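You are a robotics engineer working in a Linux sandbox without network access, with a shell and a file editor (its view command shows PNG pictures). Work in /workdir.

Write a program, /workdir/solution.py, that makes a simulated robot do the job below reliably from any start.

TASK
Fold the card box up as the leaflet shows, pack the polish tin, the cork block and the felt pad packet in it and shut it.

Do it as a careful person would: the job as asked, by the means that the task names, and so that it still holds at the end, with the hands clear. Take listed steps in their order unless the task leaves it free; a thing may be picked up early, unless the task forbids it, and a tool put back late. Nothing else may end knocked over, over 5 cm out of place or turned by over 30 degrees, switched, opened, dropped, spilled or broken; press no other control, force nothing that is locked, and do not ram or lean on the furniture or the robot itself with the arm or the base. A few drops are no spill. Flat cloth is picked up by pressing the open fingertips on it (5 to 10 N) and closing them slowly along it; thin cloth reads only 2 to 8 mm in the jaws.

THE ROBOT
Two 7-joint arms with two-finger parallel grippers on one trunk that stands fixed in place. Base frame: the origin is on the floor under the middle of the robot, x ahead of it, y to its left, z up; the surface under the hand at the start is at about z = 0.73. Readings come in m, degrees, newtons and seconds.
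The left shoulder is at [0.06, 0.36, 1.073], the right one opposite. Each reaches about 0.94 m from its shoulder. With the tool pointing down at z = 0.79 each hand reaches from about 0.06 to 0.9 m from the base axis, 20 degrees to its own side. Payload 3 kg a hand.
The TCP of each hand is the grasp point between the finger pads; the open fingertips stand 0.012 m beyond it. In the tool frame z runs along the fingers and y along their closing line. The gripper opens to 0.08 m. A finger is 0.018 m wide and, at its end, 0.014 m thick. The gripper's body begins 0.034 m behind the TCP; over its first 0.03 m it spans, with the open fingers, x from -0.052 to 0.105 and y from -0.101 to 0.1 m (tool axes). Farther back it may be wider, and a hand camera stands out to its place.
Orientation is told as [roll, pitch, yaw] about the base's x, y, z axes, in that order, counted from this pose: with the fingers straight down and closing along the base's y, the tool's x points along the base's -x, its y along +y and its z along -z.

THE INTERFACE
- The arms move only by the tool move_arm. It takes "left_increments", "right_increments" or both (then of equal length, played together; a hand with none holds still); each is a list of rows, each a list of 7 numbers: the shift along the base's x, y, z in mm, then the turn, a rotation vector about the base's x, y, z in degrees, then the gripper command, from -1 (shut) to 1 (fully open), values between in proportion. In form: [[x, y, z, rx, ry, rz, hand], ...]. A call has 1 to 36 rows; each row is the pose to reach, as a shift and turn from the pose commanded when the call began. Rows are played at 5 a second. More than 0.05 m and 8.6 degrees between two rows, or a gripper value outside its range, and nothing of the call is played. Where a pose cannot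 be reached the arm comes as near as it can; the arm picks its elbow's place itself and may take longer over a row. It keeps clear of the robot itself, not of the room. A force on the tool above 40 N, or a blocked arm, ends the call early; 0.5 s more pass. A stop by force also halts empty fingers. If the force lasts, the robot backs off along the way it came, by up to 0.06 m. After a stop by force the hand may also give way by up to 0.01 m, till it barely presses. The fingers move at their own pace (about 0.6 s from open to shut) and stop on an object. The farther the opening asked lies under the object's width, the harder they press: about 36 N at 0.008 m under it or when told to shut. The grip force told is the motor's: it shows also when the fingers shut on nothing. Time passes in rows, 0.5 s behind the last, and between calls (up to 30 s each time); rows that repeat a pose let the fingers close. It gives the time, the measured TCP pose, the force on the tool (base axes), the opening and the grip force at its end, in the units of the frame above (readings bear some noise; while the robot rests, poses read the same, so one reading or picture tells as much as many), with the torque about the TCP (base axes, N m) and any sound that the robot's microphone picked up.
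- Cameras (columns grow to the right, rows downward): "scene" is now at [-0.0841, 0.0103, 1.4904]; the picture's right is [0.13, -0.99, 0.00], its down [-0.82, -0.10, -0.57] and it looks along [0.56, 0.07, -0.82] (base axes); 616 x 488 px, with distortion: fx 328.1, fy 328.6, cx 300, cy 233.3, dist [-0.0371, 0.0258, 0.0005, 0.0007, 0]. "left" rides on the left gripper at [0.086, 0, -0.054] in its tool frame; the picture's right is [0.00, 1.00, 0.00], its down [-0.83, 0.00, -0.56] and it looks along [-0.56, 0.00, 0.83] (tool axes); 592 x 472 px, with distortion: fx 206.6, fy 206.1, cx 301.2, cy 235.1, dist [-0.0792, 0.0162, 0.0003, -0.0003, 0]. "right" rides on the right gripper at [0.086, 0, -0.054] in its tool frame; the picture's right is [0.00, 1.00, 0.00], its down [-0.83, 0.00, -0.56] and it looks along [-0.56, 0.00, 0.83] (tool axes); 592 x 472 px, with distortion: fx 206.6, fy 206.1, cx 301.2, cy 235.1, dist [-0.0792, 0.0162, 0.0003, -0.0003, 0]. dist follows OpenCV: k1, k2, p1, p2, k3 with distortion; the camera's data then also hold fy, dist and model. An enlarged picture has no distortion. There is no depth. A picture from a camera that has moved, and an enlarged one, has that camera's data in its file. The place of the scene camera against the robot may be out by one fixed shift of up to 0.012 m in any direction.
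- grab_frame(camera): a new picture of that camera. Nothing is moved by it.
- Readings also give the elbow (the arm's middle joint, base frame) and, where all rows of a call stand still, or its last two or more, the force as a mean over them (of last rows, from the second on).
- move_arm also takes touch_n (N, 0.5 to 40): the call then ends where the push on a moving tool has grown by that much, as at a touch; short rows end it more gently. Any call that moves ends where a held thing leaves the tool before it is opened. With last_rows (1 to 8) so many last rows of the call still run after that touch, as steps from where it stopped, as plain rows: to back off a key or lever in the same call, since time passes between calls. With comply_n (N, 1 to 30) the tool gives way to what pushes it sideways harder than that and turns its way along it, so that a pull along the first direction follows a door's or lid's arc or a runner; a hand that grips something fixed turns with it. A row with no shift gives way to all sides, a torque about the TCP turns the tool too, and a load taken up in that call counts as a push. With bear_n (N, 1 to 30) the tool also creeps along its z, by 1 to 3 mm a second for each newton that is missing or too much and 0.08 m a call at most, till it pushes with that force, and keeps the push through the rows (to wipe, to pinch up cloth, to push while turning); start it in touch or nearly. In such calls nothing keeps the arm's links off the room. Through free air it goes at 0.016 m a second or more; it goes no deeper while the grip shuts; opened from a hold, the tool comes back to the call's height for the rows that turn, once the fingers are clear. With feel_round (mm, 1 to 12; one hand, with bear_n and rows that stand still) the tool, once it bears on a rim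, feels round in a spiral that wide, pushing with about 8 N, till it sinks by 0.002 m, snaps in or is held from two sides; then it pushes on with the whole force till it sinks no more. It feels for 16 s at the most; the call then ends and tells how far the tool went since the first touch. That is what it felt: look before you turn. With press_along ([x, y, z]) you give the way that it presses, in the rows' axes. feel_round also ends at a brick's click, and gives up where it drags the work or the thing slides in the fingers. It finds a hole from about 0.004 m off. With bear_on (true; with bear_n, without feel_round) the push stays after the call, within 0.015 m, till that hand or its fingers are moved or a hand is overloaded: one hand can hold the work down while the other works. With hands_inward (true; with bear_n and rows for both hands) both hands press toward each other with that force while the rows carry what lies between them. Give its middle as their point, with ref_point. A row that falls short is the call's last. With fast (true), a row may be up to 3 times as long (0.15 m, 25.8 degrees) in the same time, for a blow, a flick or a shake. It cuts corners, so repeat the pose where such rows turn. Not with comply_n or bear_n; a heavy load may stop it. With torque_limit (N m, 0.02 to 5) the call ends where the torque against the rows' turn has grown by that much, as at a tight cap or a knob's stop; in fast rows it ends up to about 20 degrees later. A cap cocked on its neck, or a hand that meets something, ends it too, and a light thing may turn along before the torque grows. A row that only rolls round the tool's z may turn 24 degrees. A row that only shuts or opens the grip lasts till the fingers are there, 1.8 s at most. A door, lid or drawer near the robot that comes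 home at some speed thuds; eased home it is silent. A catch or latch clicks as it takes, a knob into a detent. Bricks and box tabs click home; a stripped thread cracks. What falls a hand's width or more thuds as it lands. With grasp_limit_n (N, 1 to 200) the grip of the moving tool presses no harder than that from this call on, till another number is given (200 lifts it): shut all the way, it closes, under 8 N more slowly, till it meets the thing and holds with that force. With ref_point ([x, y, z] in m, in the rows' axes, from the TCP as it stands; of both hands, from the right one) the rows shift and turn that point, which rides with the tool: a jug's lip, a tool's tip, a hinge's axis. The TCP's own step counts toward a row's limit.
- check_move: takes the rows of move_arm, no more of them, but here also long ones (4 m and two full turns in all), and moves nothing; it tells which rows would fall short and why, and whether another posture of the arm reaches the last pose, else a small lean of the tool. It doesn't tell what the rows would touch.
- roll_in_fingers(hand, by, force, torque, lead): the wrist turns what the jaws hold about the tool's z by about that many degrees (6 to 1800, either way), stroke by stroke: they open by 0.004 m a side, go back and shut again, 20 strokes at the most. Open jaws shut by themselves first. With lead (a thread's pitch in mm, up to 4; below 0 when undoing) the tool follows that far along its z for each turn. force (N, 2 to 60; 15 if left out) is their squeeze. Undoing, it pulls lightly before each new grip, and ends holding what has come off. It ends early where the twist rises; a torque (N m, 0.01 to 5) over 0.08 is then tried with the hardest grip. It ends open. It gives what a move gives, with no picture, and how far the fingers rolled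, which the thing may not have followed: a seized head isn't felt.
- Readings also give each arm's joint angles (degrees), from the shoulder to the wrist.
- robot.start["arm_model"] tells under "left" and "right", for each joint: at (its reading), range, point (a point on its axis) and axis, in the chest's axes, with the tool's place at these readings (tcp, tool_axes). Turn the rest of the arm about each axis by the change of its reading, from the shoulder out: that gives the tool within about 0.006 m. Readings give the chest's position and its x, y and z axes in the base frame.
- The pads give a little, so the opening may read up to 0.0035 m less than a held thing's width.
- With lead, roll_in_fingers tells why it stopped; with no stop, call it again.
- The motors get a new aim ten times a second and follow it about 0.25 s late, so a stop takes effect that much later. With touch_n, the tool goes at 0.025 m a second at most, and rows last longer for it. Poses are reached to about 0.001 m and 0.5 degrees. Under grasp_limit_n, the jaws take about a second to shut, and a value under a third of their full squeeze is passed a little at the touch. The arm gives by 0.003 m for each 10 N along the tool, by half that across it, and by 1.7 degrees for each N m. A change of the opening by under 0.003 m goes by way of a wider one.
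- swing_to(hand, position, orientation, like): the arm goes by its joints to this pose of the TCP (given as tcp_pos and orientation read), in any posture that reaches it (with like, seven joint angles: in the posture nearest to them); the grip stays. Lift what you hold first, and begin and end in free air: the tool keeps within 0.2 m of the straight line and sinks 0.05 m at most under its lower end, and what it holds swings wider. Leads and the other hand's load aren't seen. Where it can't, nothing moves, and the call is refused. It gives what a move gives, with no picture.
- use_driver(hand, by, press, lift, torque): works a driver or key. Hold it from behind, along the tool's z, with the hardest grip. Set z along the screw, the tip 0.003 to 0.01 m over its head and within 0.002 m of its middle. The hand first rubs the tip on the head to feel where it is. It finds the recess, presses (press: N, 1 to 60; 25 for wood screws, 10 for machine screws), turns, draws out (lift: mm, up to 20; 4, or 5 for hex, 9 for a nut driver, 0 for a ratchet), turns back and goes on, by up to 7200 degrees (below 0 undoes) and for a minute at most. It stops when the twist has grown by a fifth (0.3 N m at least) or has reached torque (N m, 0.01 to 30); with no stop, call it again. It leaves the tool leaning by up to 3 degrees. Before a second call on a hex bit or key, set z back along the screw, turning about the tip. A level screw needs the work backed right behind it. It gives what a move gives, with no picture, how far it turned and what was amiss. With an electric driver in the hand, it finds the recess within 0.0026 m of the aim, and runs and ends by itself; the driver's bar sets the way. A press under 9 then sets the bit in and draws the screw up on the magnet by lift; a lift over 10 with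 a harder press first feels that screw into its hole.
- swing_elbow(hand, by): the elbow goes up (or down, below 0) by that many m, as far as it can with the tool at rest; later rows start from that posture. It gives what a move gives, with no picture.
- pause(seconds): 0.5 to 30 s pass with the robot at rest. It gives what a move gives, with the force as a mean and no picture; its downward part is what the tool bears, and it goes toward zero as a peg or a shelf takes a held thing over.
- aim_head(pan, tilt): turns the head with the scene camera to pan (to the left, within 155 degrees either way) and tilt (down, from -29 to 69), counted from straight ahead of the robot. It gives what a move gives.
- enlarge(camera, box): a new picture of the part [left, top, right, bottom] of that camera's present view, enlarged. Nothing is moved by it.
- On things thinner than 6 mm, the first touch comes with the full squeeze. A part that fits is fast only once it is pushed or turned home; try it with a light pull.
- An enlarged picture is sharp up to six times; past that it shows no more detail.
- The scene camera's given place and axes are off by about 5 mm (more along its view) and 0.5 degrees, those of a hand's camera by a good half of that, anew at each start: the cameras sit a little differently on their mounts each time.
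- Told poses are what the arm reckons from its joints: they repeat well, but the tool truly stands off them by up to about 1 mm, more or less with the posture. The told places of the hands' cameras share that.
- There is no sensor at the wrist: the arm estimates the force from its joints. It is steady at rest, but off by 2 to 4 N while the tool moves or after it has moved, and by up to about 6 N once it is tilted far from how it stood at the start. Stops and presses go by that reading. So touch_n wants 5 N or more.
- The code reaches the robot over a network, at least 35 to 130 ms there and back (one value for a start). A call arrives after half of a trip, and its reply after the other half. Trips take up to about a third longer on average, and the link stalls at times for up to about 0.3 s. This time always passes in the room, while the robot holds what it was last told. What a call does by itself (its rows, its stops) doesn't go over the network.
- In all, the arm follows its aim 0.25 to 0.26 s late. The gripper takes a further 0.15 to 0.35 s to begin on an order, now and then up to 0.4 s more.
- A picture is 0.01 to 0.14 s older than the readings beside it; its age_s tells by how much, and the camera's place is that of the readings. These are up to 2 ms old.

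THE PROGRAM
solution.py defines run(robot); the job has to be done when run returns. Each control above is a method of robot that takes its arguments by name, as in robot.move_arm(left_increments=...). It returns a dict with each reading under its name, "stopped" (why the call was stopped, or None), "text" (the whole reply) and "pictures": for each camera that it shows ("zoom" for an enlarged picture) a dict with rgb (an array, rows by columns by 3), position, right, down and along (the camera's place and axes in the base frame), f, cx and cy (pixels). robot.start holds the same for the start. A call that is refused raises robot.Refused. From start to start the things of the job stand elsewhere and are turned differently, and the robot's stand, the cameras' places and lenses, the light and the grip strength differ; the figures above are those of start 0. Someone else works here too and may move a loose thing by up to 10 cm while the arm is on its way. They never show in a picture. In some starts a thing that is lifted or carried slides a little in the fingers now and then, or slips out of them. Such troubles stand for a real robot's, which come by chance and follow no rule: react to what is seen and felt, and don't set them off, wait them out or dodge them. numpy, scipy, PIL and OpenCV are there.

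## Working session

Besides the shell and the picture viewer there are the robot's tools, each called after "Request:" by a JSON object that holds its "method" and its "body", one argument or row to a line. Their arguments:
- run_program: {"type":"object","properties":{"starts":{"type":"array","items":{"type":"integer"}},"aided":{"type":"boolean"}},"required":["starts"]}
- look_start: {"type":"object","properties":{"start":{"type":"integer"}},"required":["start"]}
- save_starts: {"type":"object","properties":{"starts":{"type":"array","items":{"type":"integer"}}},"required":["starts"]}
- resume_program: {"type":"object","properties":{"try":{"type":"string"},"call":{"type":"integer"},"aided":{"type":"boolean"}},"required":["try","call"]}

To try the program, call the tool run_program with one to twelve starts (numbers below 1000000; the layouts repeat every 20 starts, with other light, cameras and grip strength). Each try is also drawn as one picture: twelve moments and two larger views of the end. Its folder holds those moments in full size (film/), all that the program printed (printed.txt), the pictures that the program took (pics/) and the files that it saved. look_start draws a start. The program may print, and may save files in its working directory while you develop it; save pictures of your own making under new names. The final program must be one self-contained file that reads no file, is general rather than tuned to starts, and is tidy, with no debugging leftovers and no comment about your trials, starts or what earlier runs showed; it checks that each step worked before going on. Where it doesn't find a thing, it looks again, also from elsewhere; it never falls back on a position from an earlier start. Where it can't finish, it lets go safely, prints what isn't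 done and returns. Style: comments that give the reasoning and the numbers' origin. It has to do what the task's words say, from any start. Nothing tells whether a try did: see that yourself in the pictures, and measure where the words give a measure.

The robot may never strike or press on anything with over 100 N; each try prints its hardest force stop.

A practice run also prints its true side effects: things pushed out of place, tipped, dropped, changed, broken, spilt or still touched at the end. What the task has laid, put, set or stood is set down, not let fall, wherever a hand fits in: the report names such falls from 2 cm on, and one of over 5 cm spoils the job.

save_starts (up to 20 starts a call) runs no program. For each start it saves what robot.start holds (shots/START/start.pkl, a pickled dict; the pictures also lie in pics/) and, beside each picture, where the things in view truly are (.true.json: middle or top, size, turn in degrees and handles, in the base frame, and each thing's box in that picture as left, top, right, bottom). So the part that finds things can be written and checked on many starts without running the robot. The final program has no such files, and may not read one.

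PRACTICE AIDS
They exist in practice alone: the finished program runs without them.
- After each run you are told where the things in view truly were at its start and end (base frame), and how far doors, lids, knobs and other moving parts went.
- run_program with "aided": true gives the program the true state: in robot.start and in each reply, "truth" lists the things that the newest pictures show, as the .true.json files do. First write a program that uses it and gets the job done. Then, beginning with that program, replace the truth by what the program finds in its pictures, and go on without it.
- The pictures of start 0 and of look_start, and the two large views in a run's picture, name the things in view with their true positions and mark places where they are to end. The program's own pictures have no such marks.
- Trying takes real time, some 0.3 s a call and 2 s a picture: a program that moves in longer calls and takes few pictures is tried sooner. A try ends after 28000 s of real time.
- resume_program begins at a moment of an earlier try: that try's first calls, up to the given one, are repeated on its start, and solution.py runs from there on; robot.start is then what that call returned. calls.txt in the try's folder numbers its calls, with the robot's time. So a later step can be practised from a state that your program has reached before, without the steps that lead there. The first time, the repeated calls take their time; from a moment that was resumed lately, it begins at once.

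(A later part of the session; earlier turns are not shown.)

```bash
cd /workdir && cat dev/p2.py dev/p3.py
```

```text
# ---------------------------------------------------------------------------- pictures

class View:
    """One picture of a hand camera, without the parts that show the robot."""

    def __init__(self, hand, picture=None):
        if picture is None:
            picture = hand.bot.robot.grab_frame(camera=hand.name)['pictures'][hand.name]
        self.hand = hand
        self.rgb = cv2.GaussianBlur(picture['rgb'].astype(np.float32), (0, 0), 0.7)
        self.told_place = 1000 * np.array(picture['position'])
        self.told_axes = np.array([picture['right'], picture['down'], picture['along']]).T
        self.focal = vec(picture['f'], picture.get('fy', picture['f']))
        self.centre = vec(picture['cx'], picture['cy'])
        self.lens = np.array(picture.get('dist', np.zeros(5)), float)
        # Red less blue is about 85 on card and under 25 on the table, paper and robot.
        self.warmth = self.rgb[..., 0] - self.rgb[..., 2]
        self.clear = self.robot_mask() == 0
        red, green, blue = np.moveaxis(self.rgb + 3, -1, 0)
        self.tan = (self.warmth > 0.105 * (red + green + blue)) & (red > green) & (red > 50)

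    def camera(self, mount=None):
        mount = self.hand.mount if mount is None else mount
        return self.told_place + self.told_axes @ mount[:3], self.told_axes @ turn(mount[3:])

    def project(self, points, mount=None):
        """Pixels of base-frame points; what is beside or behind the camera lands far outside."""
        place, axes = self.camera(mount)
        seen = (points - place) @ axes
        flat = seen[..., :2] / np.maximum(seen[..., 2:], 1)
        x, y = flat[..., 0], flat[..., 1]
        square = np.minimum(x * x + y * y, 4.5)    # the picture's corners lie within this
        k1, k2, p1, p2 = self.lens[:4]
        gain = 1 + k1 * square + k2 * square ** 2
        skew = np.stack([2 * p1 * x * y + p2 * (square + 2 * x * x),
                         2 * p2 * x * y + p1 * (square + 2 * y * y)], -1)
        bent = flat * gain[..., None] + np.clip(skew, -0.01, 0.01)
        return np.clip(bent * self.focal + self.centre, -5000, 5000)

    def in_front(self, points):
        way = points - self.told_place
        return way @ self.told_axes[:, 2] > 0.35 * np.linalg.norm(way, axis=-1)

    def sample(self, image, pixels):
        """Values of an image of this view at a table of pixels; 0 outside the picture."""
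        return cv2.remap(np.asarray(image, np.float32), np.float32(pixels), None, cv2.INTER_LINEAR)

    def paint(self, mask, points):
        """Fill the outline of a convex body."""
        if len(points):
            hull = cv2.convexHull(np.int32(np.round(8 * self.project(points))))
            cv2.fillConvexPoly(mask, hull, 1, shift=3)

    def robot_mask(self):
        bot, mask = self.hand.bot, np.zeros(self.warmth.shape, np.uint8)
        place, axes = self.camera()
        position, tool = self.hand.measured()
        for side in (1, -1):
            self.paint(mask, ((FINGER + self.hand.width / 2 * V) * [1, side, 1]) @ tool.T + position)
        mask[int(self.centre[1] + 0.66 * self.focal[1]):] = 1    # the palm begins 34 degrees down
        other = bot.other(self.hand)
        balls = np.vstack([self.hand.arm.balls(self.hand.joints)[:-5], other.arm.balls(other.joints)])
        others = other.points()[::3]
        ring = np.array([[cos(a), sin(a)] for a in range(0, 360, 30)])
        for *middle, radius in np.vstack([balls + [0, 0, 0, 12], np.c_[others, np.full(len(others), 13)]]):
            way = middle - place
            far = np.linalg.norm(way)
            if way @ axes[:, 2] > max(0.35 * far, radius):
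                across = np.linalg.svd(way[None])[2][1:]
                self.paint(mask, middle + ring @ across * radius * far / np.sqrt(far ** 2 - radius ** 2))
        mask[[0, -1]] = mask[:, [0, -1]] = 1
        return cv2.dilate(mask, np.ones((7, 7), np.uint8))

    def tints(self):
        """Log ratios red/blue and red/green, and the brightness, each against the card's."""
        ratio = (self.rgb + 3) / (self.hand.card_colour + 3)
        return np.log(ratio[..., 0] / ratio[..., 2]), np.log(ratio[..., 0] / ratio[..., 1]), ratio.mean(-1)

    def table(self):
        """Pixels of the bare table: grey and about half as bright as the card."""
        red_blue, red_green, brightness = self.tints()
        return (brightness < 0.72) & (abs(red_blue + 0.3) < 0.3) & (abs(red_green + 0.08) < 0.14)

    def paper(self):
        red_blue, red_green, brightness = self.tints()
        return (brightness > 0.8) & (abs(red_blue + 0.4) < 0.2) & (abs(red_green + 0.14) < 0.12)

    def card(self):
        """Pixels of the card's colour, lit or shaded."""
        return self.tan


CELL = 5    # of the map of the table
MAP = np.stack(np.meshgrid(np.arange(150.0, 1050, CELL), np.arange(-850.0, 900, CELL), [TABLE_Z],
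                           indexing='ij'), -1)[:, :, 0]


def table_map(views, test, height=0):
    """For each cell the share of the views that see it in which test holds, and if any does."""
    votes, seen = np.zeros((2, *MAP.shape[:2]), np.float32)
    for view in views:
        pixels = view.project(MAP + height * Z)
        clear = view.sample(view.clear, pixels) > 0.99
        votes += clear * view.sample(test(view), pixels)
        seen += clear
    return votes / np.maximum(seen, 1), seen > 0


# ---------------------------------------------------------------------------- the box

# Sizes of the blank, measured in pictures of it. The card is 3 thick and bends about its middle.
CARD = 3.0
SIDE_U, WALL_V, LID_V, FLAP_V, WING_U = 86.5, 91.6, 139.6, 312.5, 82.0
EAR_V, WALL_HEIGHT = 88.3, 48.0
RIM_V, RIM_Z = -88.0, 53.0    # the top of the rolled front wall
# A crease that is held for 4 s keeps about 58 % of its angle, so it is folded well past its aim.
SET_TIME, KEPT = 4, 0.58


def panels():
    """Name: (parent, point of the crease, its axis, outline when flat); parents come first."""
    def both(*half):
        return list(half) + [(-u, v) for u, v in reversed(half)]

    table = {'base': (None, (0, WALL_V), -U, both((SIDE_U, -WALL_V), (SIDE_U, WALL_V))),
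             'front wall': ('base', (0, -WALL_V), -U, both((88, -WALL_V), (88, -139.7))),
             'wall top': ('front wall', (0, -139.7), -U, both((86, -139.7), (86, -146.5))),
             'inner wall': ('wall top', (0, -146.5), -U, both((84, -146.5), (81, -192.5))),
             'back wall': (None, (0, WALL_V), U, both((87, WALL_V), (87, LID_V))),
             'lid': ('back wall', (0, LID_V), U, both((WING_U, LID_V), (WING_U, FLAP_V))),
             'flap': ('lid', (0, FLAP_V), U, both((77, FLAP_V), (65.5, 352)))}
    for s, name in ((1, 'far'), (-1, 'near')):
        for part, parent, crease, axis, outline in (
                ('side', 'base', (SIDE_U, 0), -s * V,
                 [(SIDE_U, -EAR_V), (135, -EAR_V), (135, EAR_V), (SIDE_U, EAR_V)]),
                ('front ear', name + ' side', (0, -EAR_V), -U,
                 [(89.5, -EAR_V), (89.5, -148.5), (122, -148.5), (132.5, -128), (132.5, -EAR_V)]),
                ('back ear', name + ' side', (0, EAR_V), U,
                 [(89.5, EAR_V), (89.5, 142.5), (122, 142.5), (132.5, 123), (132.5, EAR_V)]),
                ('wing', 'lid', (WING_U, 0), -s * V,
                 [(WING_U, 145), (90, 146.5), (98.5, 152), (106.5, 161), (114.5, 173.5), (122, 189),
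                  (122, 290), (WING_U, 304)]),
                ('tab', 'inner wall', (0, -192.5), -U,
                 [(31, -192.5), (31, -195.5), (64, -195.5), (64, -192.5)])):
            table[f'{name} {part}'] = (parent, (s * crease[0], crease[1]), axis,
                                       [(s * u, v) for u, v in outline])
    return {name: (parent, vec(*crease, CARD / 2), axis, np.c_[outline, np.zeros(len(outline))])
            for name, (parent, crease, axis, outline) in table.items()}


PANELS = panels()


def rim_samples(spacing=5):
    """Points round every panel, away from its corners: panel number, place, direction."""
    rows = []
    for number, (_, _, _, outline) in enumerate(PANELS.values()):
        for one, other in zip(outline, np.roll(outline, -1, 0)):
            length = np.linalg.norm(other - one)
            count = int((length - 4) / spacing)
            for along in length / 2 + spacing * (np.arange(count) - (count - 1) / 2):
                rows.append((number, one + (other - one) * along / length, (other - one) / length))
    return [np.array(column) for column in zip(*rows)]


RIM_PANEL, RIM_POINT, RIM_WAY = rim_samples()


class Box:
    """Where the box is and how far each panel is folded.

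    The base and the back wall both count from the table: either may rise about their crease.
    """

    def __init__(self, frame, angles=None):
        self.frame, self.angles = frame, dict.fromkeys(PANELS, 0.0) | (angles or {})

    def changed(self, angles):
        return Box(self.frame, self.angles | angles)

    def placings(self):
        """For each panel the rotation and shift from the flat blank to the base frame."""
        placed = {None: (self.frame.axes, self.frame.origin)}
        for name, (parent, crease, axis, _) in PANELS.items():
            rotation, shift = placed[parent]
            fold = turn(axis * self.angles[name])
            placed[name] = (rotation @ fold, rotation @ (crease - fold @ crease) + shift)
        return [np.array(column) for column in zip(*[placed[name] for name in PANELS])]

    def place(self, panel, points):
        rotations, shifts = self.placings()
        return np.einsum('nij,nj->ni', rotations[panel], points) + shifts[panel]

    def points(self):
        """Points all over the panels."""
        clouds = []
        for (_, _, _, outline), rotation, shift in zip(PANELS.values(), *self.placings()):
            low, high = outline.min(0), outline.max(0)
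            clouds.append(skin((low[0], high[0]), (low[1], high[1]), (0, CARD)) @ rotation.T + shift)
        return np.vstack(clouds)

    def drawing(self, view):
        """For each pixel the number, from 1, of the highest panel that it shows."""
        faces = []
        for (_, _, _, outline), rotation, shift in zip(PANELS.values(), *self.placings()):
            # Edges bend in the wide lens, so they are drawn in pieces.
            rim = np.linspace(outline, np.roll(outline, -1, 0), 6, axis=1).reshape(-1, 3)
            faces.append((rim + vec(0, CARD / 2, CARD)[:, None, None] * Z) @ rotation.T + shift)
        numbers = np.zeros(view.clear.shape, np.uint8)
        for number in sorted(range(len(faces)), key=lambda one: faces[one][..., 2].mean()):
            for pixels in view.project(faces[number]):
                cv2.fillPoly(numbers, [np.int32(np.round(8 * pixels))], number + 1, shift=3)
        return numbers

    def silhouette(self, view):
        return np.uint8(self.drawing(view) > 0)

    def edges(self, view, reach):
        """Find the card's outline within reach mm of where this model has it.

        Returns panel number and place of each sample, its normal in the picture and the pixel found.
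        """
        mask = self.silhouette(view)
        under, over, ahead = [view.project(self.place(RIM_PANEL, RIM_POINT + shift))
                              for shift in (0, CARD * Z, RIM_WAY)]
        way = ahead - under
        scale = np.linalg.norm(way, axis=1, keepdims=True) + 1e-6
        normal = way[:, ::-1] * [1, -1] / scale
        probe = view.sample(mask, (under + over)[:, None] / 2 + normal[:, None] * vec(-4, 4)[:, None])
        normal *= np.where(probe[:, 1:] > probe[:, :1], -1, 1)
        top = ((over - under) * normal).sum(1) > 0    # which face's rim is the outer one
        pixel = np.where(top[:, None], over, under)
        across = pixel[:, None] + normal[:, None] * vec(-4, -2, 2, 4)[:, None]
        keep = (np.all(view.sample(mask, across).round() == [1, 1, 0, 0], 1)
                & np.all(view.sample(view.clear, across) > 0.99, 1) & (scale[:, 0] > 0.2))
        panel, point = RIM_PANEL[keep], (RIM_POINT + top[:, None] * CARD * Z)[keep]
        pixel, normal = pixel[keep], normal[keep]
        if not len(panel):
            return panel, point, normal, pixel
        depth = np.linalg.norm(self.place(panel, point) - view.told_place, axis=1)
        span = np.clip(reach * view.focal[0] / depth, 2, 30)
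        steps = np.arange(-33, 33.1, 0.5)
        line = pixel[:, None] + normal[:, None] * steps[:, None]
        along = normal[:, None, ::-1] * [1, -1]
        profile = np.mean([view.sample(view.warmth, line + k * along) for k in (-1, 0, 1)], 0)
        drop = (profile[:, :-4] - profile[:, 4:]) * (view.sample(view.clear, line)[:, 2:-2] > 0.99)
        steps, rows = steps[2:-2], np.arange(len(panel))
        # A crease or a shadow is a step too, but only the outline has no card behind it.
        bare = view.sample(view.card(), line + 3 * normal[:, None])[:, 2:-2] < 0.5
        best = np.argmax(drop * bare * (abs(steps) <= span[:, None]), 1).clip(3, len(steps) - 4)
        near = best[:, None] + np.arange(-3, 4)
        weight = np.maximum(drop[rows[:, None], near] - 0.5 * drop[rows, best, None], 0) + 1e-6
        offset = (weight * steps[near]).sum(1) / weight.sum(1)
        good = (drop[rows, best] > 12) & bare[rows, best] & (abs(offset) <= span)
        return panel[good], point[good], normal[good], (pixel + normal * offset[:, None])[good]

    def fitted(self, views, names=(), reaches=(14, 8, 4, 2.5), calibrate=False):
        """This box moved, and the named panels turned, so that its outline fits the views.

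        With calibrate, the cameras' places on the hands are fitted as well.
        """
        hands = [hand for hand in views[0].hand.bot.hands if calibrate]
        # How far each unknown may be off: the cameras by about 3 mm and 0.3 degrees.
        spread = np.r_[20, 20, 5, np.full(len(names), 6), np.tile([3, 3, 3, 0.3, 0.3, 0.3], len(hands))]
        unknown = np.zeros(len(spread))

        def model(x):
            turned = {name: self.angles[name] + change for name, change in zip(names, x[3:])}
            return Box(self.frame.moved(*x[:3]), self.angles | turned)

        def mounts(x):
            return dict(zip(hands, x[3 + len(names):].reshape(-1, 6)))

        def misses(x, found):
            box = model(x)
            return np.concatenate([
                ((view.project(box.place(panel, point), mounts(x).get(view.hand)) - pixel) * normal).sum(1)
                for view, (panel, point, normal, pixel) in zip(views, found)])

        for reach in reaches:
            found = [model(unknown).edges(view, reach) for view in views]
            for _ in range(3):
                miss = misses(unknown, found)
                slope = np.array([misses(unknown + 0.01 * step, found) - miss
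                                  for step in np.eye(len(unknown))]).T / 0.01
                weight = 1 / (1 + (miss / max(0.6, reach / 4)) ** 2)
                normal = slope.T * weight @ slope + np.diag(spread ** -2.0)
                unknown -= np.linalg.solve(normal, slope.T * weight @ miss + unknown / spread ** 2)
            for hand, mount in mounts(unknown).items():
                hand.mount = mount.copy()
        box = model(unknown)
        box.support = int((abs(misses(unknown, found)) < 1).sum())    # samples that agree
        return box

    def overlap(self, views):
        """The share of this model's pixels that show card, or something in the box."""
        return np.concatenate([(view.card() | packet_colour(view) | tin_colour(view))
                               [view.clear & (self.drawing(view) > 0)] for view in views]).mean()

    def mismatch(self, views):
        """The number of pixels that speak against this model.

        Those in which card is where it has none, or the reverse, and those that are not of
        their panel's shade: an upright panel is about a quarter darker than a level one.
        """
        count = 0
        for view in views:
            numbers, card = self.drawing(view), view.card()
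            count += ((numbers > 0) != card)[view.clear].sum()
            both = (numbers > 0) & card & view.clear
            numbers, shade = numbers[both], np.log(view.rgb[both, 1] + 3)
            usual = np.bincount(numbers, shade) / np.maximum(1, np.bincount(numbers))
            count += np.minimum(1, ((shade - usual[numbers]) / 0.25) ** 2).sum()
        return count


def find_box(views, angles=None, mirrors=(1, -1)):
    """The box, flat or folded by angles, or None.

    Its shape is tried in every direction on maps of the card's colour, one for each 20 of height.
    """
    points = Box(ROOM, angles).points() - ROOM.origin
    levels, half = 20 * np.round(points[:, 2] / 20), 76    # cells: the blank reaches 360 from its middle
    maps = {}
    for level in set(levels):
        card, seen = table_map(views, View.card, level)
        maps[level] = cv2.copyMakeBorder(np.float32((2 * card - 1) * seen), *[half] * 4, cv2.BORDER_CONSTANT)
    bins, best = CELL * np.arange(-half - 0.5, half + 1), (-np.inf,)
    for mirror in mirrors:
        for yaw in range(-90, 90, 3):
            turned, score = points @ Frame(0, 0, yaw, mirror).axes.T, 0
            for level, evidence in maps.items():
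                shape = np.histogram2d(*turned[levels == level, :2].T, [bins, bins])[0]
                score += cv2.matchTemplate(evidence, np.float32(shape / len(points)), cv2.TM_CCORR)
            best = max(best, (score.max(), *MAP.reshape(-1, 3)[score.argmax(), :2], yaw, mirror))
    return Box(Frame(*best[1:]), angles).fitted(views) if best[0] > 0.6 else None


# ---------------------------------------------------------------------------- things and room

class Thing:
    """One of the things to pack, lying flat; yaw is that of its long side."""

    def __init__(self, name, size, colour, spot):
        self.name, self.size, self.colour = name, vec(*size), colour
        self.spot = vec(*spot)    # its u, v in the box
        self.round = size[0] == size[1]
        self.radius = size[0] / 2 if self.round else np.hypot(*size[:2]) / 2
        self.frame = None

    def corners(self, frame):
        """Of what shows its colour; the side of the tin mirrors the dark table."""
        if self.round:
            points = [(cos(a) / 2, sin(a) / 2, z) for a in range(0, 360, 20) for z in (0.8, 1)]
        else:
            points = [(x, y, z) for x in (-0.5, 0.5) for y in (-0.5, 0.5) for z in (0, 1)]
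        return frame.to_base(points * self.size)

    def points(self, frame=None):
        points = skin(*zip(self.size * [-0.5, -0.5, 0], self.size * [0.5, 0.5, 1]), 5)
        if self.round:
            points[:, :2] /= np.maximum(1, np.linalg.norm(points[:, :2], axis=1) / self.radius)[:, None]
        return (frame or self.frame).to_base(points)

    def find(self, views, known, near=None):
        """Look for a patch of the right colour and size that has only table or card round it.

        known are the points of other bodies, which are left out of the pictures.
        """
        rows, columns = np.mgrid[-13:14, -13:14]
        away = CELL * np.hypot(rows, columns)
        disc, ring = [np.float32(part / part.sum()) for part in (away < 22, abs(away - 56) < 8)]
        # Near a known place, or anywhere within the arms' reach.
        middle, radius = (vec(350, 0), 730) if near is None else (near[:2], 150)
        within, found = np.linalg.norm(MAP[..., :2] - middle, axis=2) < radius, []
        for view in views:
            taken = np.zeros(view.clear.shape, np.uint8)
            for points in known:
                view.paint(taken, points[view.in_front(points)])
            pixels, own = view.project(MAP + 15 * Z), self.colour(view) & (taken == 0)
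            foreign = (~(view.table() | view.card()) | own) & (taken == 0)
            inside, outside, seen = [cv2.filter2D(view.sample(image & view.clear, pixels), -1, kernel)
                                     for image, kernel in ((own, disc), (foreign, ring), (True, ring))]
            score = (inside - 1.5 * outside / (seen + 1e-3)) * (seen > 0.5) * within
            for _ in range(3):
                if score.max() < 0.55:
                    break
                guess = MAP.reshape(-1, 3)[score.argmax()]
                cover, frame = self.fit(view, own, guess)
                if cover > 0.3:    # of two good views the nearer one is the better
                    far = np.linalg.norm(guess - view.told_place)
                    found.append((score.max() + cover - far / 1000, frame))
                score[np.linalg.norm(MAP - guess, axis=2) < 60] = 0
        if found:
            best = max(found, key=lambda one: one[0])[1]
            self.frame = Frame(best.x, best.y, 0 if self.round else (best.yaw + 90) % 180 - 90)
        return bool(found)

    def fit(self, view, own, guess):
        """Shift and turn the thing until its outline covers the pixels of its own colour best."""
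        gain = (2.0 * own - 1) * view.clear

        def cover(pose):
            mask = np.zeros(gain.shape, np.uint8)
            view.paint(mask, self.corners(Frame(*pose)))
            return gain[mask > 0].mean() if mask.any() else -1

        pose = max((vec(*guess[:2], yaw) for yaw in range(-90, 90, 15)), key=cover)
        for step in (6, 6, 3, 3, 1.5, 1.5):
            for way in np.eye(3)[:2 if self.round else 3]:
                # The best fit is a plateau where the patch is a little small: take its middle.
                tries = pose + step * np.arange(-2, 3)[:, None] * way
                covers = np.array([cover(one) for one in tries])
                pose = tries[covers > covers.max() - 0.015].mean(0)
        return cover(pose), Frame(*pose)


def closed(mask, size=7):
    """Fill in print and highlights."""
    return cv2.morphologyEx(np.uint8(mask), cv2.MORPH_CLOSE, np.ones((size, size), np.uint8)) > 0


# Each threshold lies about halfway between the thing's tint and that of the table or the card.
def cork_colour(view):
    red_blue, red_green, brightness = view.tints()
    return closed((red_blue + 2 * red_green > 0.17) & (brightness > 0.12), 3)


def glossy_colours(view):
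    """The pixels of the blue packet and of the green tin. White print and glare go with the nearer."""
    red_blue, red_green, brightness = view.tints()
    green_blue, lit = red_blue - red_green, view.clear & (brightness > 0.15)
    seeds = [cv2.morphologyEx(np.uint8(seed & lit), cv2.MORPH_OPEN, np.ones((2, 2), np.uint8)) for seed in
             ((red_blue < -0.7) & (green_blue < -0.42), (red_green < -0.3) & (green_blue > -0.3))]
    blue, green = [cv2.distanceTransform(1 - seed, cv2.DIST_L2, 3) for seed in seeds]
    white = (red_blue < -0.25) & (brightness > 0.6) & (np.minimum(blue, green) < 45)
    return closed((blue == 0) | white & (blue < green)), closed((green == 0) | white & (green < blue))


def packet_colour(view):
    return glossy_colours(view)[0]


def tin_colour(view):
    return glossy_colours(view)[1]


def learn_colours(views, box):
    """Note the card's colour in each camera, from pixels that are not overexposed."""
    for hand in {view.hand for view in views}:
        pixels = np.vstack([view.rgb[(cv2.erode(box.silhouette(view), np.ones((7, 7))) > 0) & view.clear]
                            for view in views if view.hand is hand])
        sound = pixels[pixels[:, 0] <= max(245, np.percentile(pixels[:, 0], 15))]
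        tint = np.median(sound / sound[:, 2:], axis=0)
        hand.card_colour = np.float32(tint * np.median(pixels[:, 2]))


def find_leaflet(views):
    """Points on the leaflet, a tent 420 wide, 265 high and 193 deep that stands behind the work."""
    paper, _ = table_map(views, lambda view: closed(view.paper(), 25))
    paper[abs(MAP[..., 1]) > 550] = 0    # farther out it would be out of the arms' way
    count, labels, stats, _ = cv2.connectedComponentsWithStats(np.uint8(paper > 0.6))
    if count < 2 or stats[1:, cv2.CC_STAT_AREA].max() * CELL ** 2 < 10000:
        return None
    cells = MAP[labels == 1 + stats[1:, cv2.CC_STAT_AREA].argmax()]

    # Only its foot is mapped truly: the near border along which most cells lie.
    def foot(yaw):
        local = Frame(yaw=yaw).from_base(cells)
        return local[local[:, 0] < np.percentile(local[:, 0], 0.5) + 2 * CELL]

    yaw = max(range(-50, 51), key=lambda angle: len(foot(angle)))
    edge = foot(yaw)
    missing = max(420 - np.ptp(edge[:, 1]), 10)    # an end that is hidden may be either
    along = np.arange(edge[:, 1].min() - missing, edge[:, 1].max() + missing, 8)
    depth = np.r_[np.arange(0, 135, 3.0), np.arange(135, 193, 2.0)]
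    height = np.interp(depth, [0, 135, 193], [0, 265, 0])
    points = [(edge[:, 0].min() - CELL / 2 + u, v, z) for u, z in zip(depth, height) for v in along]
    return Frame(yaw=yaw).to_base(points)


def find_wall(views):
    """The y of the wall to the left: where the table's brightness steps up all along."""
    brightness, seen = table_map(views, lambda view: np.log(view.tints()[2]))
    band, ys = abs(MAP[:, 0, 0] - 600) < 130, MAP[0, :, 1]
    steps = (brightness[band, 4:] - brightness[band, :-4]) * seen[band, 4:] * seen[band, :-4]
    steps = np.percentile(steps, 30, axis=0) * (ys[2:-2] > 480)
    return ys[2:-2][steps.argmax()] if steps.max() > 0.1 else ys[-1]
```

```bash
cd /workdir && cat dev/p4.py; cat dev/d.sh dev/mk.sh dev/lg.sh tmp/ed.py; cat tmp/t3.py
```

```text
# ---------------------------------------------------------------------------- the workplace

HIGH = 220         # TCP height for swings: they may sink 50, and the open lid stands 140 high
GRASP_Z = 7        # fingertips over a thing's bottom: in the box the palm then clears the rim by 5


class Workplace:
    """What is where, how to look at it, and how to get the blank and the things into place."""

    def __init__(self, robot):
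        self.bot = Bot(robot)
        # The spots leave about 9 mm to each neighbour and to the wings and flap that come down.
        self.things = [Thing('cork block', (70, 44, 19), cork_colour, (-30, -27)),
                       Thing('felt pad packet', (66, 46, 20), packet_colour, (-30, 39)),
                       Thing('polish tin', (54, 54, 20), tin_colour, (40, 5))]
        self.box = self.leaflet = self.wall = self.bare = None
        self.front = self.back = None    # the hands at the front wall's and at the lid's end

    def set_box(self, box):
        self.box = box
        self.front, self.back = self.bot.hands[::-1] if box.frame.mirror > 0 else self.bot.hands
        for hand in self.bot.hands:
            hand.frame = box.frame

    # ------------------------------------------------------------------------ looking

    def overviews(self):
        """Pictures from high over the table, from ever more places."""
        views = []
        for hand in self.bot.hands:
            hand.frame = ROOM
            hand.rise(HIGH)
        for places in ([(400, 230, 380), (570, 260, 360)], [(330, 380, 300), (620, 380, 330)],
                       [(300, 170, 330), (520, 170, 330)]):
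            for x, y, z in places:
                for hand in self.bot.hands:
                    hand.swing((vec(x, y * hand.arm.side, z), DOWN))
                views += [View(hand) for hand in self.bot.hands]
            yield views

    def known(self, but):
        return [self.leaflet] + [thing.points() for thing in self.things if thing.frame and thing is not but]

    def survey(self):
        for views in self.overviews():
            box = find_box(views)
            if box is None:
                continue
            learn_colours(views, box)
            self.leaflet, self.wall = find_leaflet(views), find_wall(views)
            if self.leaflet is not None and all([thing.find(views, [self.leaflet]) for thing in self.things]):
                share, seen = table_map(views, lambda view: view.table() | view.card())
                # The floor is as grey as the table: trust only what is behind the nearest thing.
                nearest = min([thing.frame.x for thing in self.things] + [box.frame.x - 60])
                self.bare = (cv2.erode(np.uint8((share > 0.7) & seen), np.ones((15, 15))) > 0) \
                    & (MAP[..., 0] >= nearest)
                return self.set_box(box)
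        raise GiveUp('the blank, the leaflet or one of the things was not found')

    def search(self, thing):
        if not any(thing.find(views, self.known(thing)) for views in self.overviews()):
            raise GiveUp(f'the {thing.name} was not found again')

    def search_box(self, angles=None):
        mirrors = (self.box.frame.mirror,) if angles else (1, -1)
        box = next(filter(None, (find_box(views, angles, mirrors) for views in self.overviews())), None)
        if box is None:
            raise GiveUp('the box was not found again')
        self.set_box(box)

    def lookout(self, hand, v):
        """Hold a hand over its end of the box, its camera outward and looking in."""
        hand.frame = self.box.frame
        end = -1 if hand is self.front else 1
        if hand.aim[0][2] < 120:
            hand.rise(130)
        hand.swing((vec(0, v, HIGH - 20), attitude(-90 * end)))

    def look(self, expected, back):
        """Measure the box with both cameras, and the panels whose angle is expected."""
        self.lookout(self.back, back)
        self.lookout(self.front, -130)
        views = [View(hand) for hand in self.bot.hands]
        box = self.box.changed(expected)

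        def best(choices):
            """Where the pictures do not tell angles apart, the expected ones are kept."""
            tries = [box.changed(dict(zip(choices, angles))) for angles in itertools.product(*choices.values())]
            return min(tries, key=lambda one: one.mismatch(views)
                       + 4 * sum(abs(one.angles[name] - expected[name]) for name in choices))

        # A fold that did not take, or has sprung back, would mislead the fit.
        box = best({name: {angle, self.box.angles[name], KEPT * angle if angle > 80 else angle}
                    for name, angle in expected.items()}).fitted(views, reaches=(20, 10))
        for name in [*expected] * 2:    # one panel may hide or carry another
            box = best({name: [expected[name], *range(-48 if 'ear' in name else 0, 103, 6)]})
        return box.fitted(views, list(expected), reaches=(10, 5, 2.5)), views

    def inspect(self, expected, back=240):
        """The panels' angles now. If the box is not where it was, it is sought from high up."""
        known = self.box
        for angles in (None, known.angles | expected, known.angles):
            if angles:
                self.search_box(angles)
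                self.set_box(Box(self.box.frame, known.angles))
            box, views = self.look(expected, back)
            if box.support >= 80 and box.overlap(views) > 0.86:
                self.set_box(box)
                return box.angles
        self.set_box(known)
        raise Trouble('the box is not as expected in the pictures')

    def calibrate(self):
        """Find the cameras' true places: an error of theirs turns with the hand, the blank does not."""
        views = []
        for yaw, z in ((90, 200), (25, 150), (-40, 190)):
            self.bot.move({self.front: [(vec(0, -110, z), attitude(yaw), 0)],
                           self.back: [(vec(0, 230, z), attitude(-yaw), 0)]})
            views += [View(hand) for hand in self.bot.hands]
        box = self.box.fitted(views).fitted(views, reaches=(8, 4, 2.5, 2), calibrate=True)
        if box.support < 400:
            raise Trouble('the blank does not fit its pictures')
        self.set_box(box)
        for hand, v in ((self.front, -50), (self.back, 240)):
            hand.go((vec(0, v, CARD + TIP + 50), attitude(yaw_of(hand.aim[1]))))
            hand.shift(-42 * Z)
            hand.feel_level(CARD, 14)
            hand.rise(130)

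    # ------------------------------------------------------------------------ room to move

    def retreat(self):
        """After any trouble: let go, lift the hands straight up and part them."""
        def lift(hand):
            if hand.width > 3 and hand.aim[0][2] < 100:
                hand.grip(min(OPEN, hand.width + 14), grasp_limit_n=200)
            hand.rise(min(170, hand.aim[0][2] + 12), step=6)
            hand.rise(170)

        def part(hand):
            try:
                self.rest(hand)
            except Trouble:    # a swing is refused while the arms are close together
                hand.shift(50 * hand.arm.side * V)
                self.rest(hand)

        # One arm may be in the other's way, so each has a second turn.
        for move in (lift, part):
            waiting = list(self.bot.hands)
            for hand in self.bot.hands * 2:
                if hand in waiting:
                    hand.frame = ROOM
                    hand.sync()
                    try:
                        move(hand)
                        waiting.remove(hand)
                    except Trouble as trouble:
                        print(f'The {hand.name} hand is not free: {trouble}')
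        if self.box:
            self.set_box(self.box)

    def rest(self, hand):
        hand.frame, place = ROOM, vec(380, 330 * hand.arm.side, 320)
        if np.linalg.norm(hand.position - place) > 10:
            hand.rise(HIGH)
            hand.swing((place, DOWN))

    def obstacles(self, but):
        wall = skin((200, 1000), (self.wall, self.wall), (TABLE_Z, TABLE_Z + 700), 12)
        return cKDTree(np.vstack([*self.known(but), self.box.points(), wall]))

    @staticmethod
    def gap(obstacles, points, limit=25):
        return min(limit, obstacles.query(points, distance_upper_bound=limit)[0].min())

    def posture(self, hand, position, tool, obstacles):
        """The swivel nearest to none with which the arm reaches a pose clear of the room."""
        for swivel in (0, 20, -20, 40, -40):
            joints = hand.arm.solve(position, tool, swivel)
            if joints is not None and hand.arm.slack(joints) > 8:
                balls = hand.arm.balls(joints)
                if (obstacles.query(balls[:, :3])[0] - balls[:, 3]).min() > 15:
                    return swivel
        return None

    def plan_grasp(self, thing, frame, obstacles, crosswise=False):
        """Hand, its yaw against the thing, swivel and opening, or None if there is no room.

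        Only a grasp across the short side fits into the box; crosswise allows the other too.
        """
        yaws = range(-150, 181, 30) if thing.round else (0, 180, 90, -90)[:4 if crosswise else 2]
        for hand in sorted(self.bot.hands, key=lambda one: -one.arm.side * frame.y):
            for yaw in sorted(yaws, key=lambda one: abs((one + frame.yaw + 180) % 360 - 180)):
                width = thing.size[1] if yaw % 180 == 0 else thing.size[0]
                position, tool = frame.to_base((GRASP_Z + TIP) * Z), attitude(frame.yaw + yaw)
                for opening in (OPEN, width + 16, width + 8):
                    # 2 up: the flat blank may lie under the fingertips.
                    if opening <= OPEN and self.gap(obstacles, hand_points(position + 2 * Z, tool, opening)) > 5:
                        swivel = self.posture(hand, position, tool, obstacles)
                        if swivel is not None and hand.arm.solve(position + 160 * Z, tool, swivel) is not None:
                            return hand, yaw, swivel, opening
                        break
        return None

    # ------------------------------------------------------------------------ picking and placing

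    def take(self, thing, crosswise=False):
        """Grasp a thing where it is now. Returns the hand, which then works in the thing's frame."""
        for _ in range(4):
            planned = thing.frame
            plan = self.plan_grasp(thing, planned, self.obstacles(thing), crosswise)
            if plan is None:
                raise Trouble(f'there is no room to grasp the {thing.name}')
            hand, yaw, swivel, opening = plan
            self.rest(self.bot.other(hand))
            hand.frame, tool = planned, attitude(yaw)
            hand.rise(HIGH - 40)
            hand.swing(((HIGH - 40) * Z, tool), swivel)
            hand.go((100 * Z, tool, OPEN))
            if not thing.find([View(hand)], self.known(thing), planned.origin):
                self.search(thing)
                continue
            turned = (thing.frame.yaw - planned.yaw + 90) % 180 - 90
            if np.linalg.norm(thing.frame.origin - planned.origin) > 15 or abs(turned) > 20:
                continue
            hand.frame = thing.frame = Frame(thing.frame.x, thing.frame.y, planned.yaw + turned)
            hand.go(*[(42 * Z, tool, opening)] * 3)
            hand.tare()
            floor = CARD if self.in_tray(thing) else 0
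            if hand.go(((floor + GRASP_Z + TIP) * Z, tool), step=5, touch_n=10):
                hand.grip(0)
                # The pads give, so the width may read 3.5 less.
                if -6 < hand.width - thing.size[1 if yaw % 180 == 0 else 0] < 4:
                    return hand
                hand.grip(opening)
            hand.rise(100)
        raise Trouble(f'the {thing.name} was not grasped')

    def in_tray(self, thing):
        return self.box.angles['front wall'] > 60 and abs(self.box.frame.from_base(thing.frame.origin)).max() < 85

    def low_path(self, thing, grasp, stops, obstacles):
        """Frames and heights along which a held thing passes all else as low as it can, or None.

        Low, because a thing may slip out of the fingers.
        """
        places = [vec(stop.x, stop.y) for stop in stops]
        places = np.vstack([places[0], *[
            np.linspace(one, other, int(np.linalg.norm(other - one) / 25) + 2)[1:]
            for one, other in zip(places, places[1:])]])
        yaws = np.interp(range(len(places)), [0, 0.6 * len(places)], [stops[0].yaw, stops[-1].yaw])
        frames = [Frame(*place, yaw) for place, yaw in zip(places, yaws)]
        load = np.vstack([hand_points(*grasp, thing.size[1])[::2], thing.points(ROOM)[::2] - ROOM.origin])
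        heights = [next((z for z in range(15, 180, 10) if self.gap(obstacles, frame.to_base(load + z * Z)) > 9),
                        np.inf) for frame in frames]
        heights = [max(heights[max(0, index - 1):index + 2]) for index in range(len(heights))]
        return None if max(heights) == np.inf else list(zip(frames, heights))

    def put(self, hand, thing, routes, floor):
        """Carry the held thing along the lowest of the routes and set it down at the end."""
        start, (position, tool), width = hand.frame, hand.aim, hand.width
        grasp, obstacles = ((GRASP_Z + TIP) * Z, tool), self.obstacles(thing)
        # The hand ends with the route's yaw, whichever way it holds the thing.
        last = routes[0][-1]
        end = Frame(last.x, last.y, start.yaw + (last.yaw - yaw_of(tool) - start.yaw + 180) % 360 - 180)
        paths = [self.low_path(thing, grasp, [start, *route[:-1], end], obstacles) for route in routes]
        if not any(paths):
            raise Trouble(f'there is no way to carry the {thing.name}')
        path = min(filter(None, paths), key=lambda one: max(z for _, z in one))
        hand.frame = ROOM
        hand.go(*[(frame.origin - ROOM.origin + grasp[0] + z * Z, frame.axes @ tool) for frame, z in path], step=30)
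        hand.frame = end
        if abs(hand.width - width) > 8:
            raise Trouble(f'the {thing.name} has slipped')
        # It may have slid down in the fingers, so the floor is felt for from well above.
        hand.go((grasp[0] + min(floor + 24, path[-1][1]) * Z, tool))
        hand.tare()
        hand.go((grasp[0] + (floor - 3) * Z, tool), step=4, touch_n=6)
        hand.grip(min(OPEN, hand.width + 11))
        hand.sync()
        thing.frame = Frame(end.x, end.y, 0 if thing.round else (end.yaw + 90) % 180 - 90)
        hand.rise(130)
        if not thing.find([View(hand)], self.known(thing), end.origin):
            raise Trouble(f'the {thing.name} is not where it was put')

    def move_thing(self, thing, done, plan_routes, floor, crosswise=False):
        for _ in range(5):
            if done():
                return
            try:
                hand = self.take(thing, crosswise)
                self.put(hand, thing, plan_routes(hand), floor)
            except Trouble as trouble:
                print(f'Moving the {thing.name}: {trouble}')
                self.retreat()
                self.search(thing)
        if not done():
            raise GiveUp(f'the {thing.name} could not be moved')

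    # ------------------------------------------------------------------------ making room

    def working_place(self):
        """Square to the robot, midway between the arms, and with room for a palm behind the box."""
        mirror, leaflet = self.box.frame.mirror, cKDTree(self.leaflet)
        palms = np.array([(260, v, 35) for v in range(-190, 360, 10)])
        for x in range(530, 380, -5):
            frame = Frame(x, -110 * mirror, 0, mirror)
            if all(self.gap(leaflet, frame.to_base(palms - back * U)) > 10 for back in range(0, 200, 15)):
                return frame
        raise GiveUp('there is no room to fold the box')

    def drag_path(self, goal):
        """Frames that take the blank to goal; it first backs off the leaflet if it has to."""
        start, leaflet = self.box.frame, cKDTree(self.leaflet[self.leaflet[:, 2] < TABLE_Z + 10])
        outline = start.from_base(self.box.place(RIM_PANEL, RIM_POINT))
        least = min(12, self.gap(leaflet, start.to_base(outline)) - 2)
        first, last = vec(start.x, start.y, start.yaw), vec(goal.x, goal.y, goal.yaw)
        for back in (0, 25, 50, 75, 100):
            middle = first - back * U
            count = int(max(abs(last - middle) / [8, 8, 2])) + 2
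            path = [Frame(*pose, start.mirror) for pose in
                    [*np.linspace(first, middle, back // 8 + 1)[1:], *np.linspace(middle, last, count)[1:]]]
            if min(self.gap(leaflet, frame.to_base(outline)) for frame in path) >= least:
                break
        return path

    def in_the_way(self, goal):
        """A test of places: would a thing of that radius meet the moving blank or a low hand?"""
        outline = self.box.frame.from_base(self.box.points())[::5]
        swept = cKDTree(np.vstack([frame.to_base(outline) for frame in self.drag_path(goal)[::2]])[:, :2])

        def test(places, radius):
            u, v, _ = goal.from_base(places).T
            # Fingers work up to 35 outside the blank; leaning cameras come down behind the lid.
            low = ((abs(u) < 170 + radius) & (-245 - radius < v) & (v < 425 + radius)
                   | (abs(u) < 50 + radius) & (0 < v) & (v < 485 + radius))
            return low | (swept.query(places[..., :2])[0] < radius + 8)
        return test

    def park(self, thing, goal):
        """Move a thing to the nearest free place, unless it is out of the way and can be grasped."""
        in_the_way = self.in_the_way(goal)

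        def done():
            return (not in_the_way(thing.frame.origin, thing.radius)
                    and self.plan_grasp(thing, thing.frame, self.obstacles(thing)))

        def routes(hand):
            places, obstacles = MAP[::2, ::2][self.bare[::2, ::2]], self.obstacles(thing)
            places = places[~in_the_way(places, thing.radius + 10) & (places[:, 0] < 790)]
            for other in self.things:
                if other is not thing:
                    places = places[np.linalg.norm(places - other.frame.origin, axis=1) > 115]
            for place in sorted(places, key=lambda one: np.linalg.norm(one - thing.frame.origin)):
                position, lying = place + (GRASP_Z + TIP + 2) * Z, Frame(*place[:2], yaw_of(hand.aim[1]))
                if (self.gap(obstacles, hand_points(position + 25 * Z, DOWN, OPEN)) > 20
                        and self.gap(obstacles, thing.points(lying)) > 20
                        and self.posture(hand, position, DOWN, obstacles) == 0
                        and self.plan_grasp(thing, lying, obstacles)):
                    return [[Frame(*place[:2])]]
            raise Trouble('there is no free place')

        self.move_thing(thing, done, routes, 0, crosswise=True)

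    def refind_box(self):
        """From over the two points by which it is dragged."""
        for hand, v in ((self.back, 240), (self.front, -60)):
            self.lookout(hand, v)
        box = find_box([View(hand) for hand in self.bot.hands])
        self.set_box(box) if box else self.search_box()

    def drag(self, goal):
        """Press on the blank with both hands and slide it; it follows by about 85 %."""
        start = self.box.frame
        spots = {self.front: (vec(0, -50, 0), attitude(90, -10)), self.back: (vec(0, 240, 0), attitude(-90, 10))}

        def poses(frames, z):
            return {hand: [(start.from_base(frame.to_base(on_tips(tool, spot + z * Z))),
                            start.axes.T @ frame.axes @ tool, 0) for frame in frames]
                    for hand, (spot, tool) in spots.items()}

        self.bot.move(poses([start], 60))
        self.bot.move(poses([start], 14))
        for hand in spots:
            hand.feel_level(CARD, 20)
        beyond = goal.moved(*0.15 * vec(goal.x - start.x, goal.y - start.y, goal.yaw - start.yaw))
        path = self.drag_path(beyond)
        self.bot.move(poses([start, *path], -0.5), step=10)    # 3.5 mm into the card: 7 N
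        self.bot.move(poses(path[-1:], 40), step=15)

    def make_room(self):
        goal = self.working_place()
        for _ in range(8):
            try:
                for thing in self.things:
                    self.park(thing, goal)
                before = self.box.frame
                self.refind_box()
                frame = self.box.frame
                if abs(frame.x - goal.x) < 9 and abs(frame.y - goal.y) < 15 and abs(frame.yaw) < 3:
                    return self.calibrate()
                if np.linalg.norm(frame.origin - before.origin) < 15:    # else plan anew
                    self.drag(goal)
                    self.set_box(Box(goal))
                    self.refind_box()
            except Trouble as trouble:
                print(f'Placing the blank: {trouble}')
                self.retreat()
                self.search_box()
        raise GiveUp('the blank could not be brought into place')
#!/bin/bash
# d.sh [last stage] [run folder, first stage]: dev build, optionally to resume
cd /workdir
python3 - "$@" <<'P'
import sys,pickle,zlib,base64,glob
a=sys.argv[1:]; out='LAST=%s\n'%(a[0] if a else 99)
if len(a)>1:
    d=glob.glob('runs/'+a[1]+'*')[0]; st=pickle.load(open(f'{d}/state{a[2]}.pkl','rb')); print('resume',d,'call',st['n'])
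    out+='RESUME=%r\n'%base64.b64encode(zlib.compress(pickle.dumps((int(a[2]),st))))
open('tmp/opts.py','w').write(out)
P
dev/mk.sh dev/shim.py dev/wrap.py tmp/opts.py
#!/bin/bash
# mk.sh [extra files]: parts + extras -> solution.py
cd /workdir; cat dev/p[0-9].py "$@" > solution.py; python3 -m py_compile solution.py
#!/bin/bash
# lg.sh run from to : log of stages from..to
sed -n "/^== $2 /,/^== $(( ${3:-$2}+1 )) /p" /workdir/runs/$1/log.txt | grep -v ' grab \| lookout/\| rise/\| let_go' | cut -c1-${4:-200}
def sub(p,*pairs):
    p='/workdir/dev/'+p; s=open(p).read()
    for a,b in zip(pairs[::2],pairs[1::2]):
        if s.count(a)!=1: print('!!! count',s.count(a),a[:70])
        s=s.replace(a,b)
    open(p,'w').write(s)
import sys; sys.path.insert(0,'/workdir/dev')
from vt import *
def look(d,ns,state,exp,**ang):
    R=Replay(d); vs=[R.view(n) for n in ns]; st=pickle.load(open(R.d+'/state%d.pkl'%state,'rb'))
    for h,x in zip(R.bot.hands,st['hands']): h.table_error,h.mount,h.card_colour,_=x
    job=S.Job.__new__(S.Job); job.bot=R.bot; job.lookout=lambda *a:0; job.set_box(S.Box(S.Frame(*st['box'][0]),st['box'][1]))
    V=S.View; q=list(vs); S.View=lambda h:q.pop(0); t=time.time()
    try: b,_=job.look(exp,0)
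    finally: S.View=V
    print(d,ns,[round(b.angles[k]) for k in exp],b.frame.origin,round(b.frame.yaw,1),b.support,round(b.overlap(vs),2),'%.1fs'%(time.time()-t)); return b,vs
if __name__=='__main__':
  E={'back wall':88,'lid':92}
  look('035_start14',(449,450),13,E); look('035_start14',(482,483),13,E); look('035_start0',(367,368),13,E); look('035_start14',(421,422),12,{})
```

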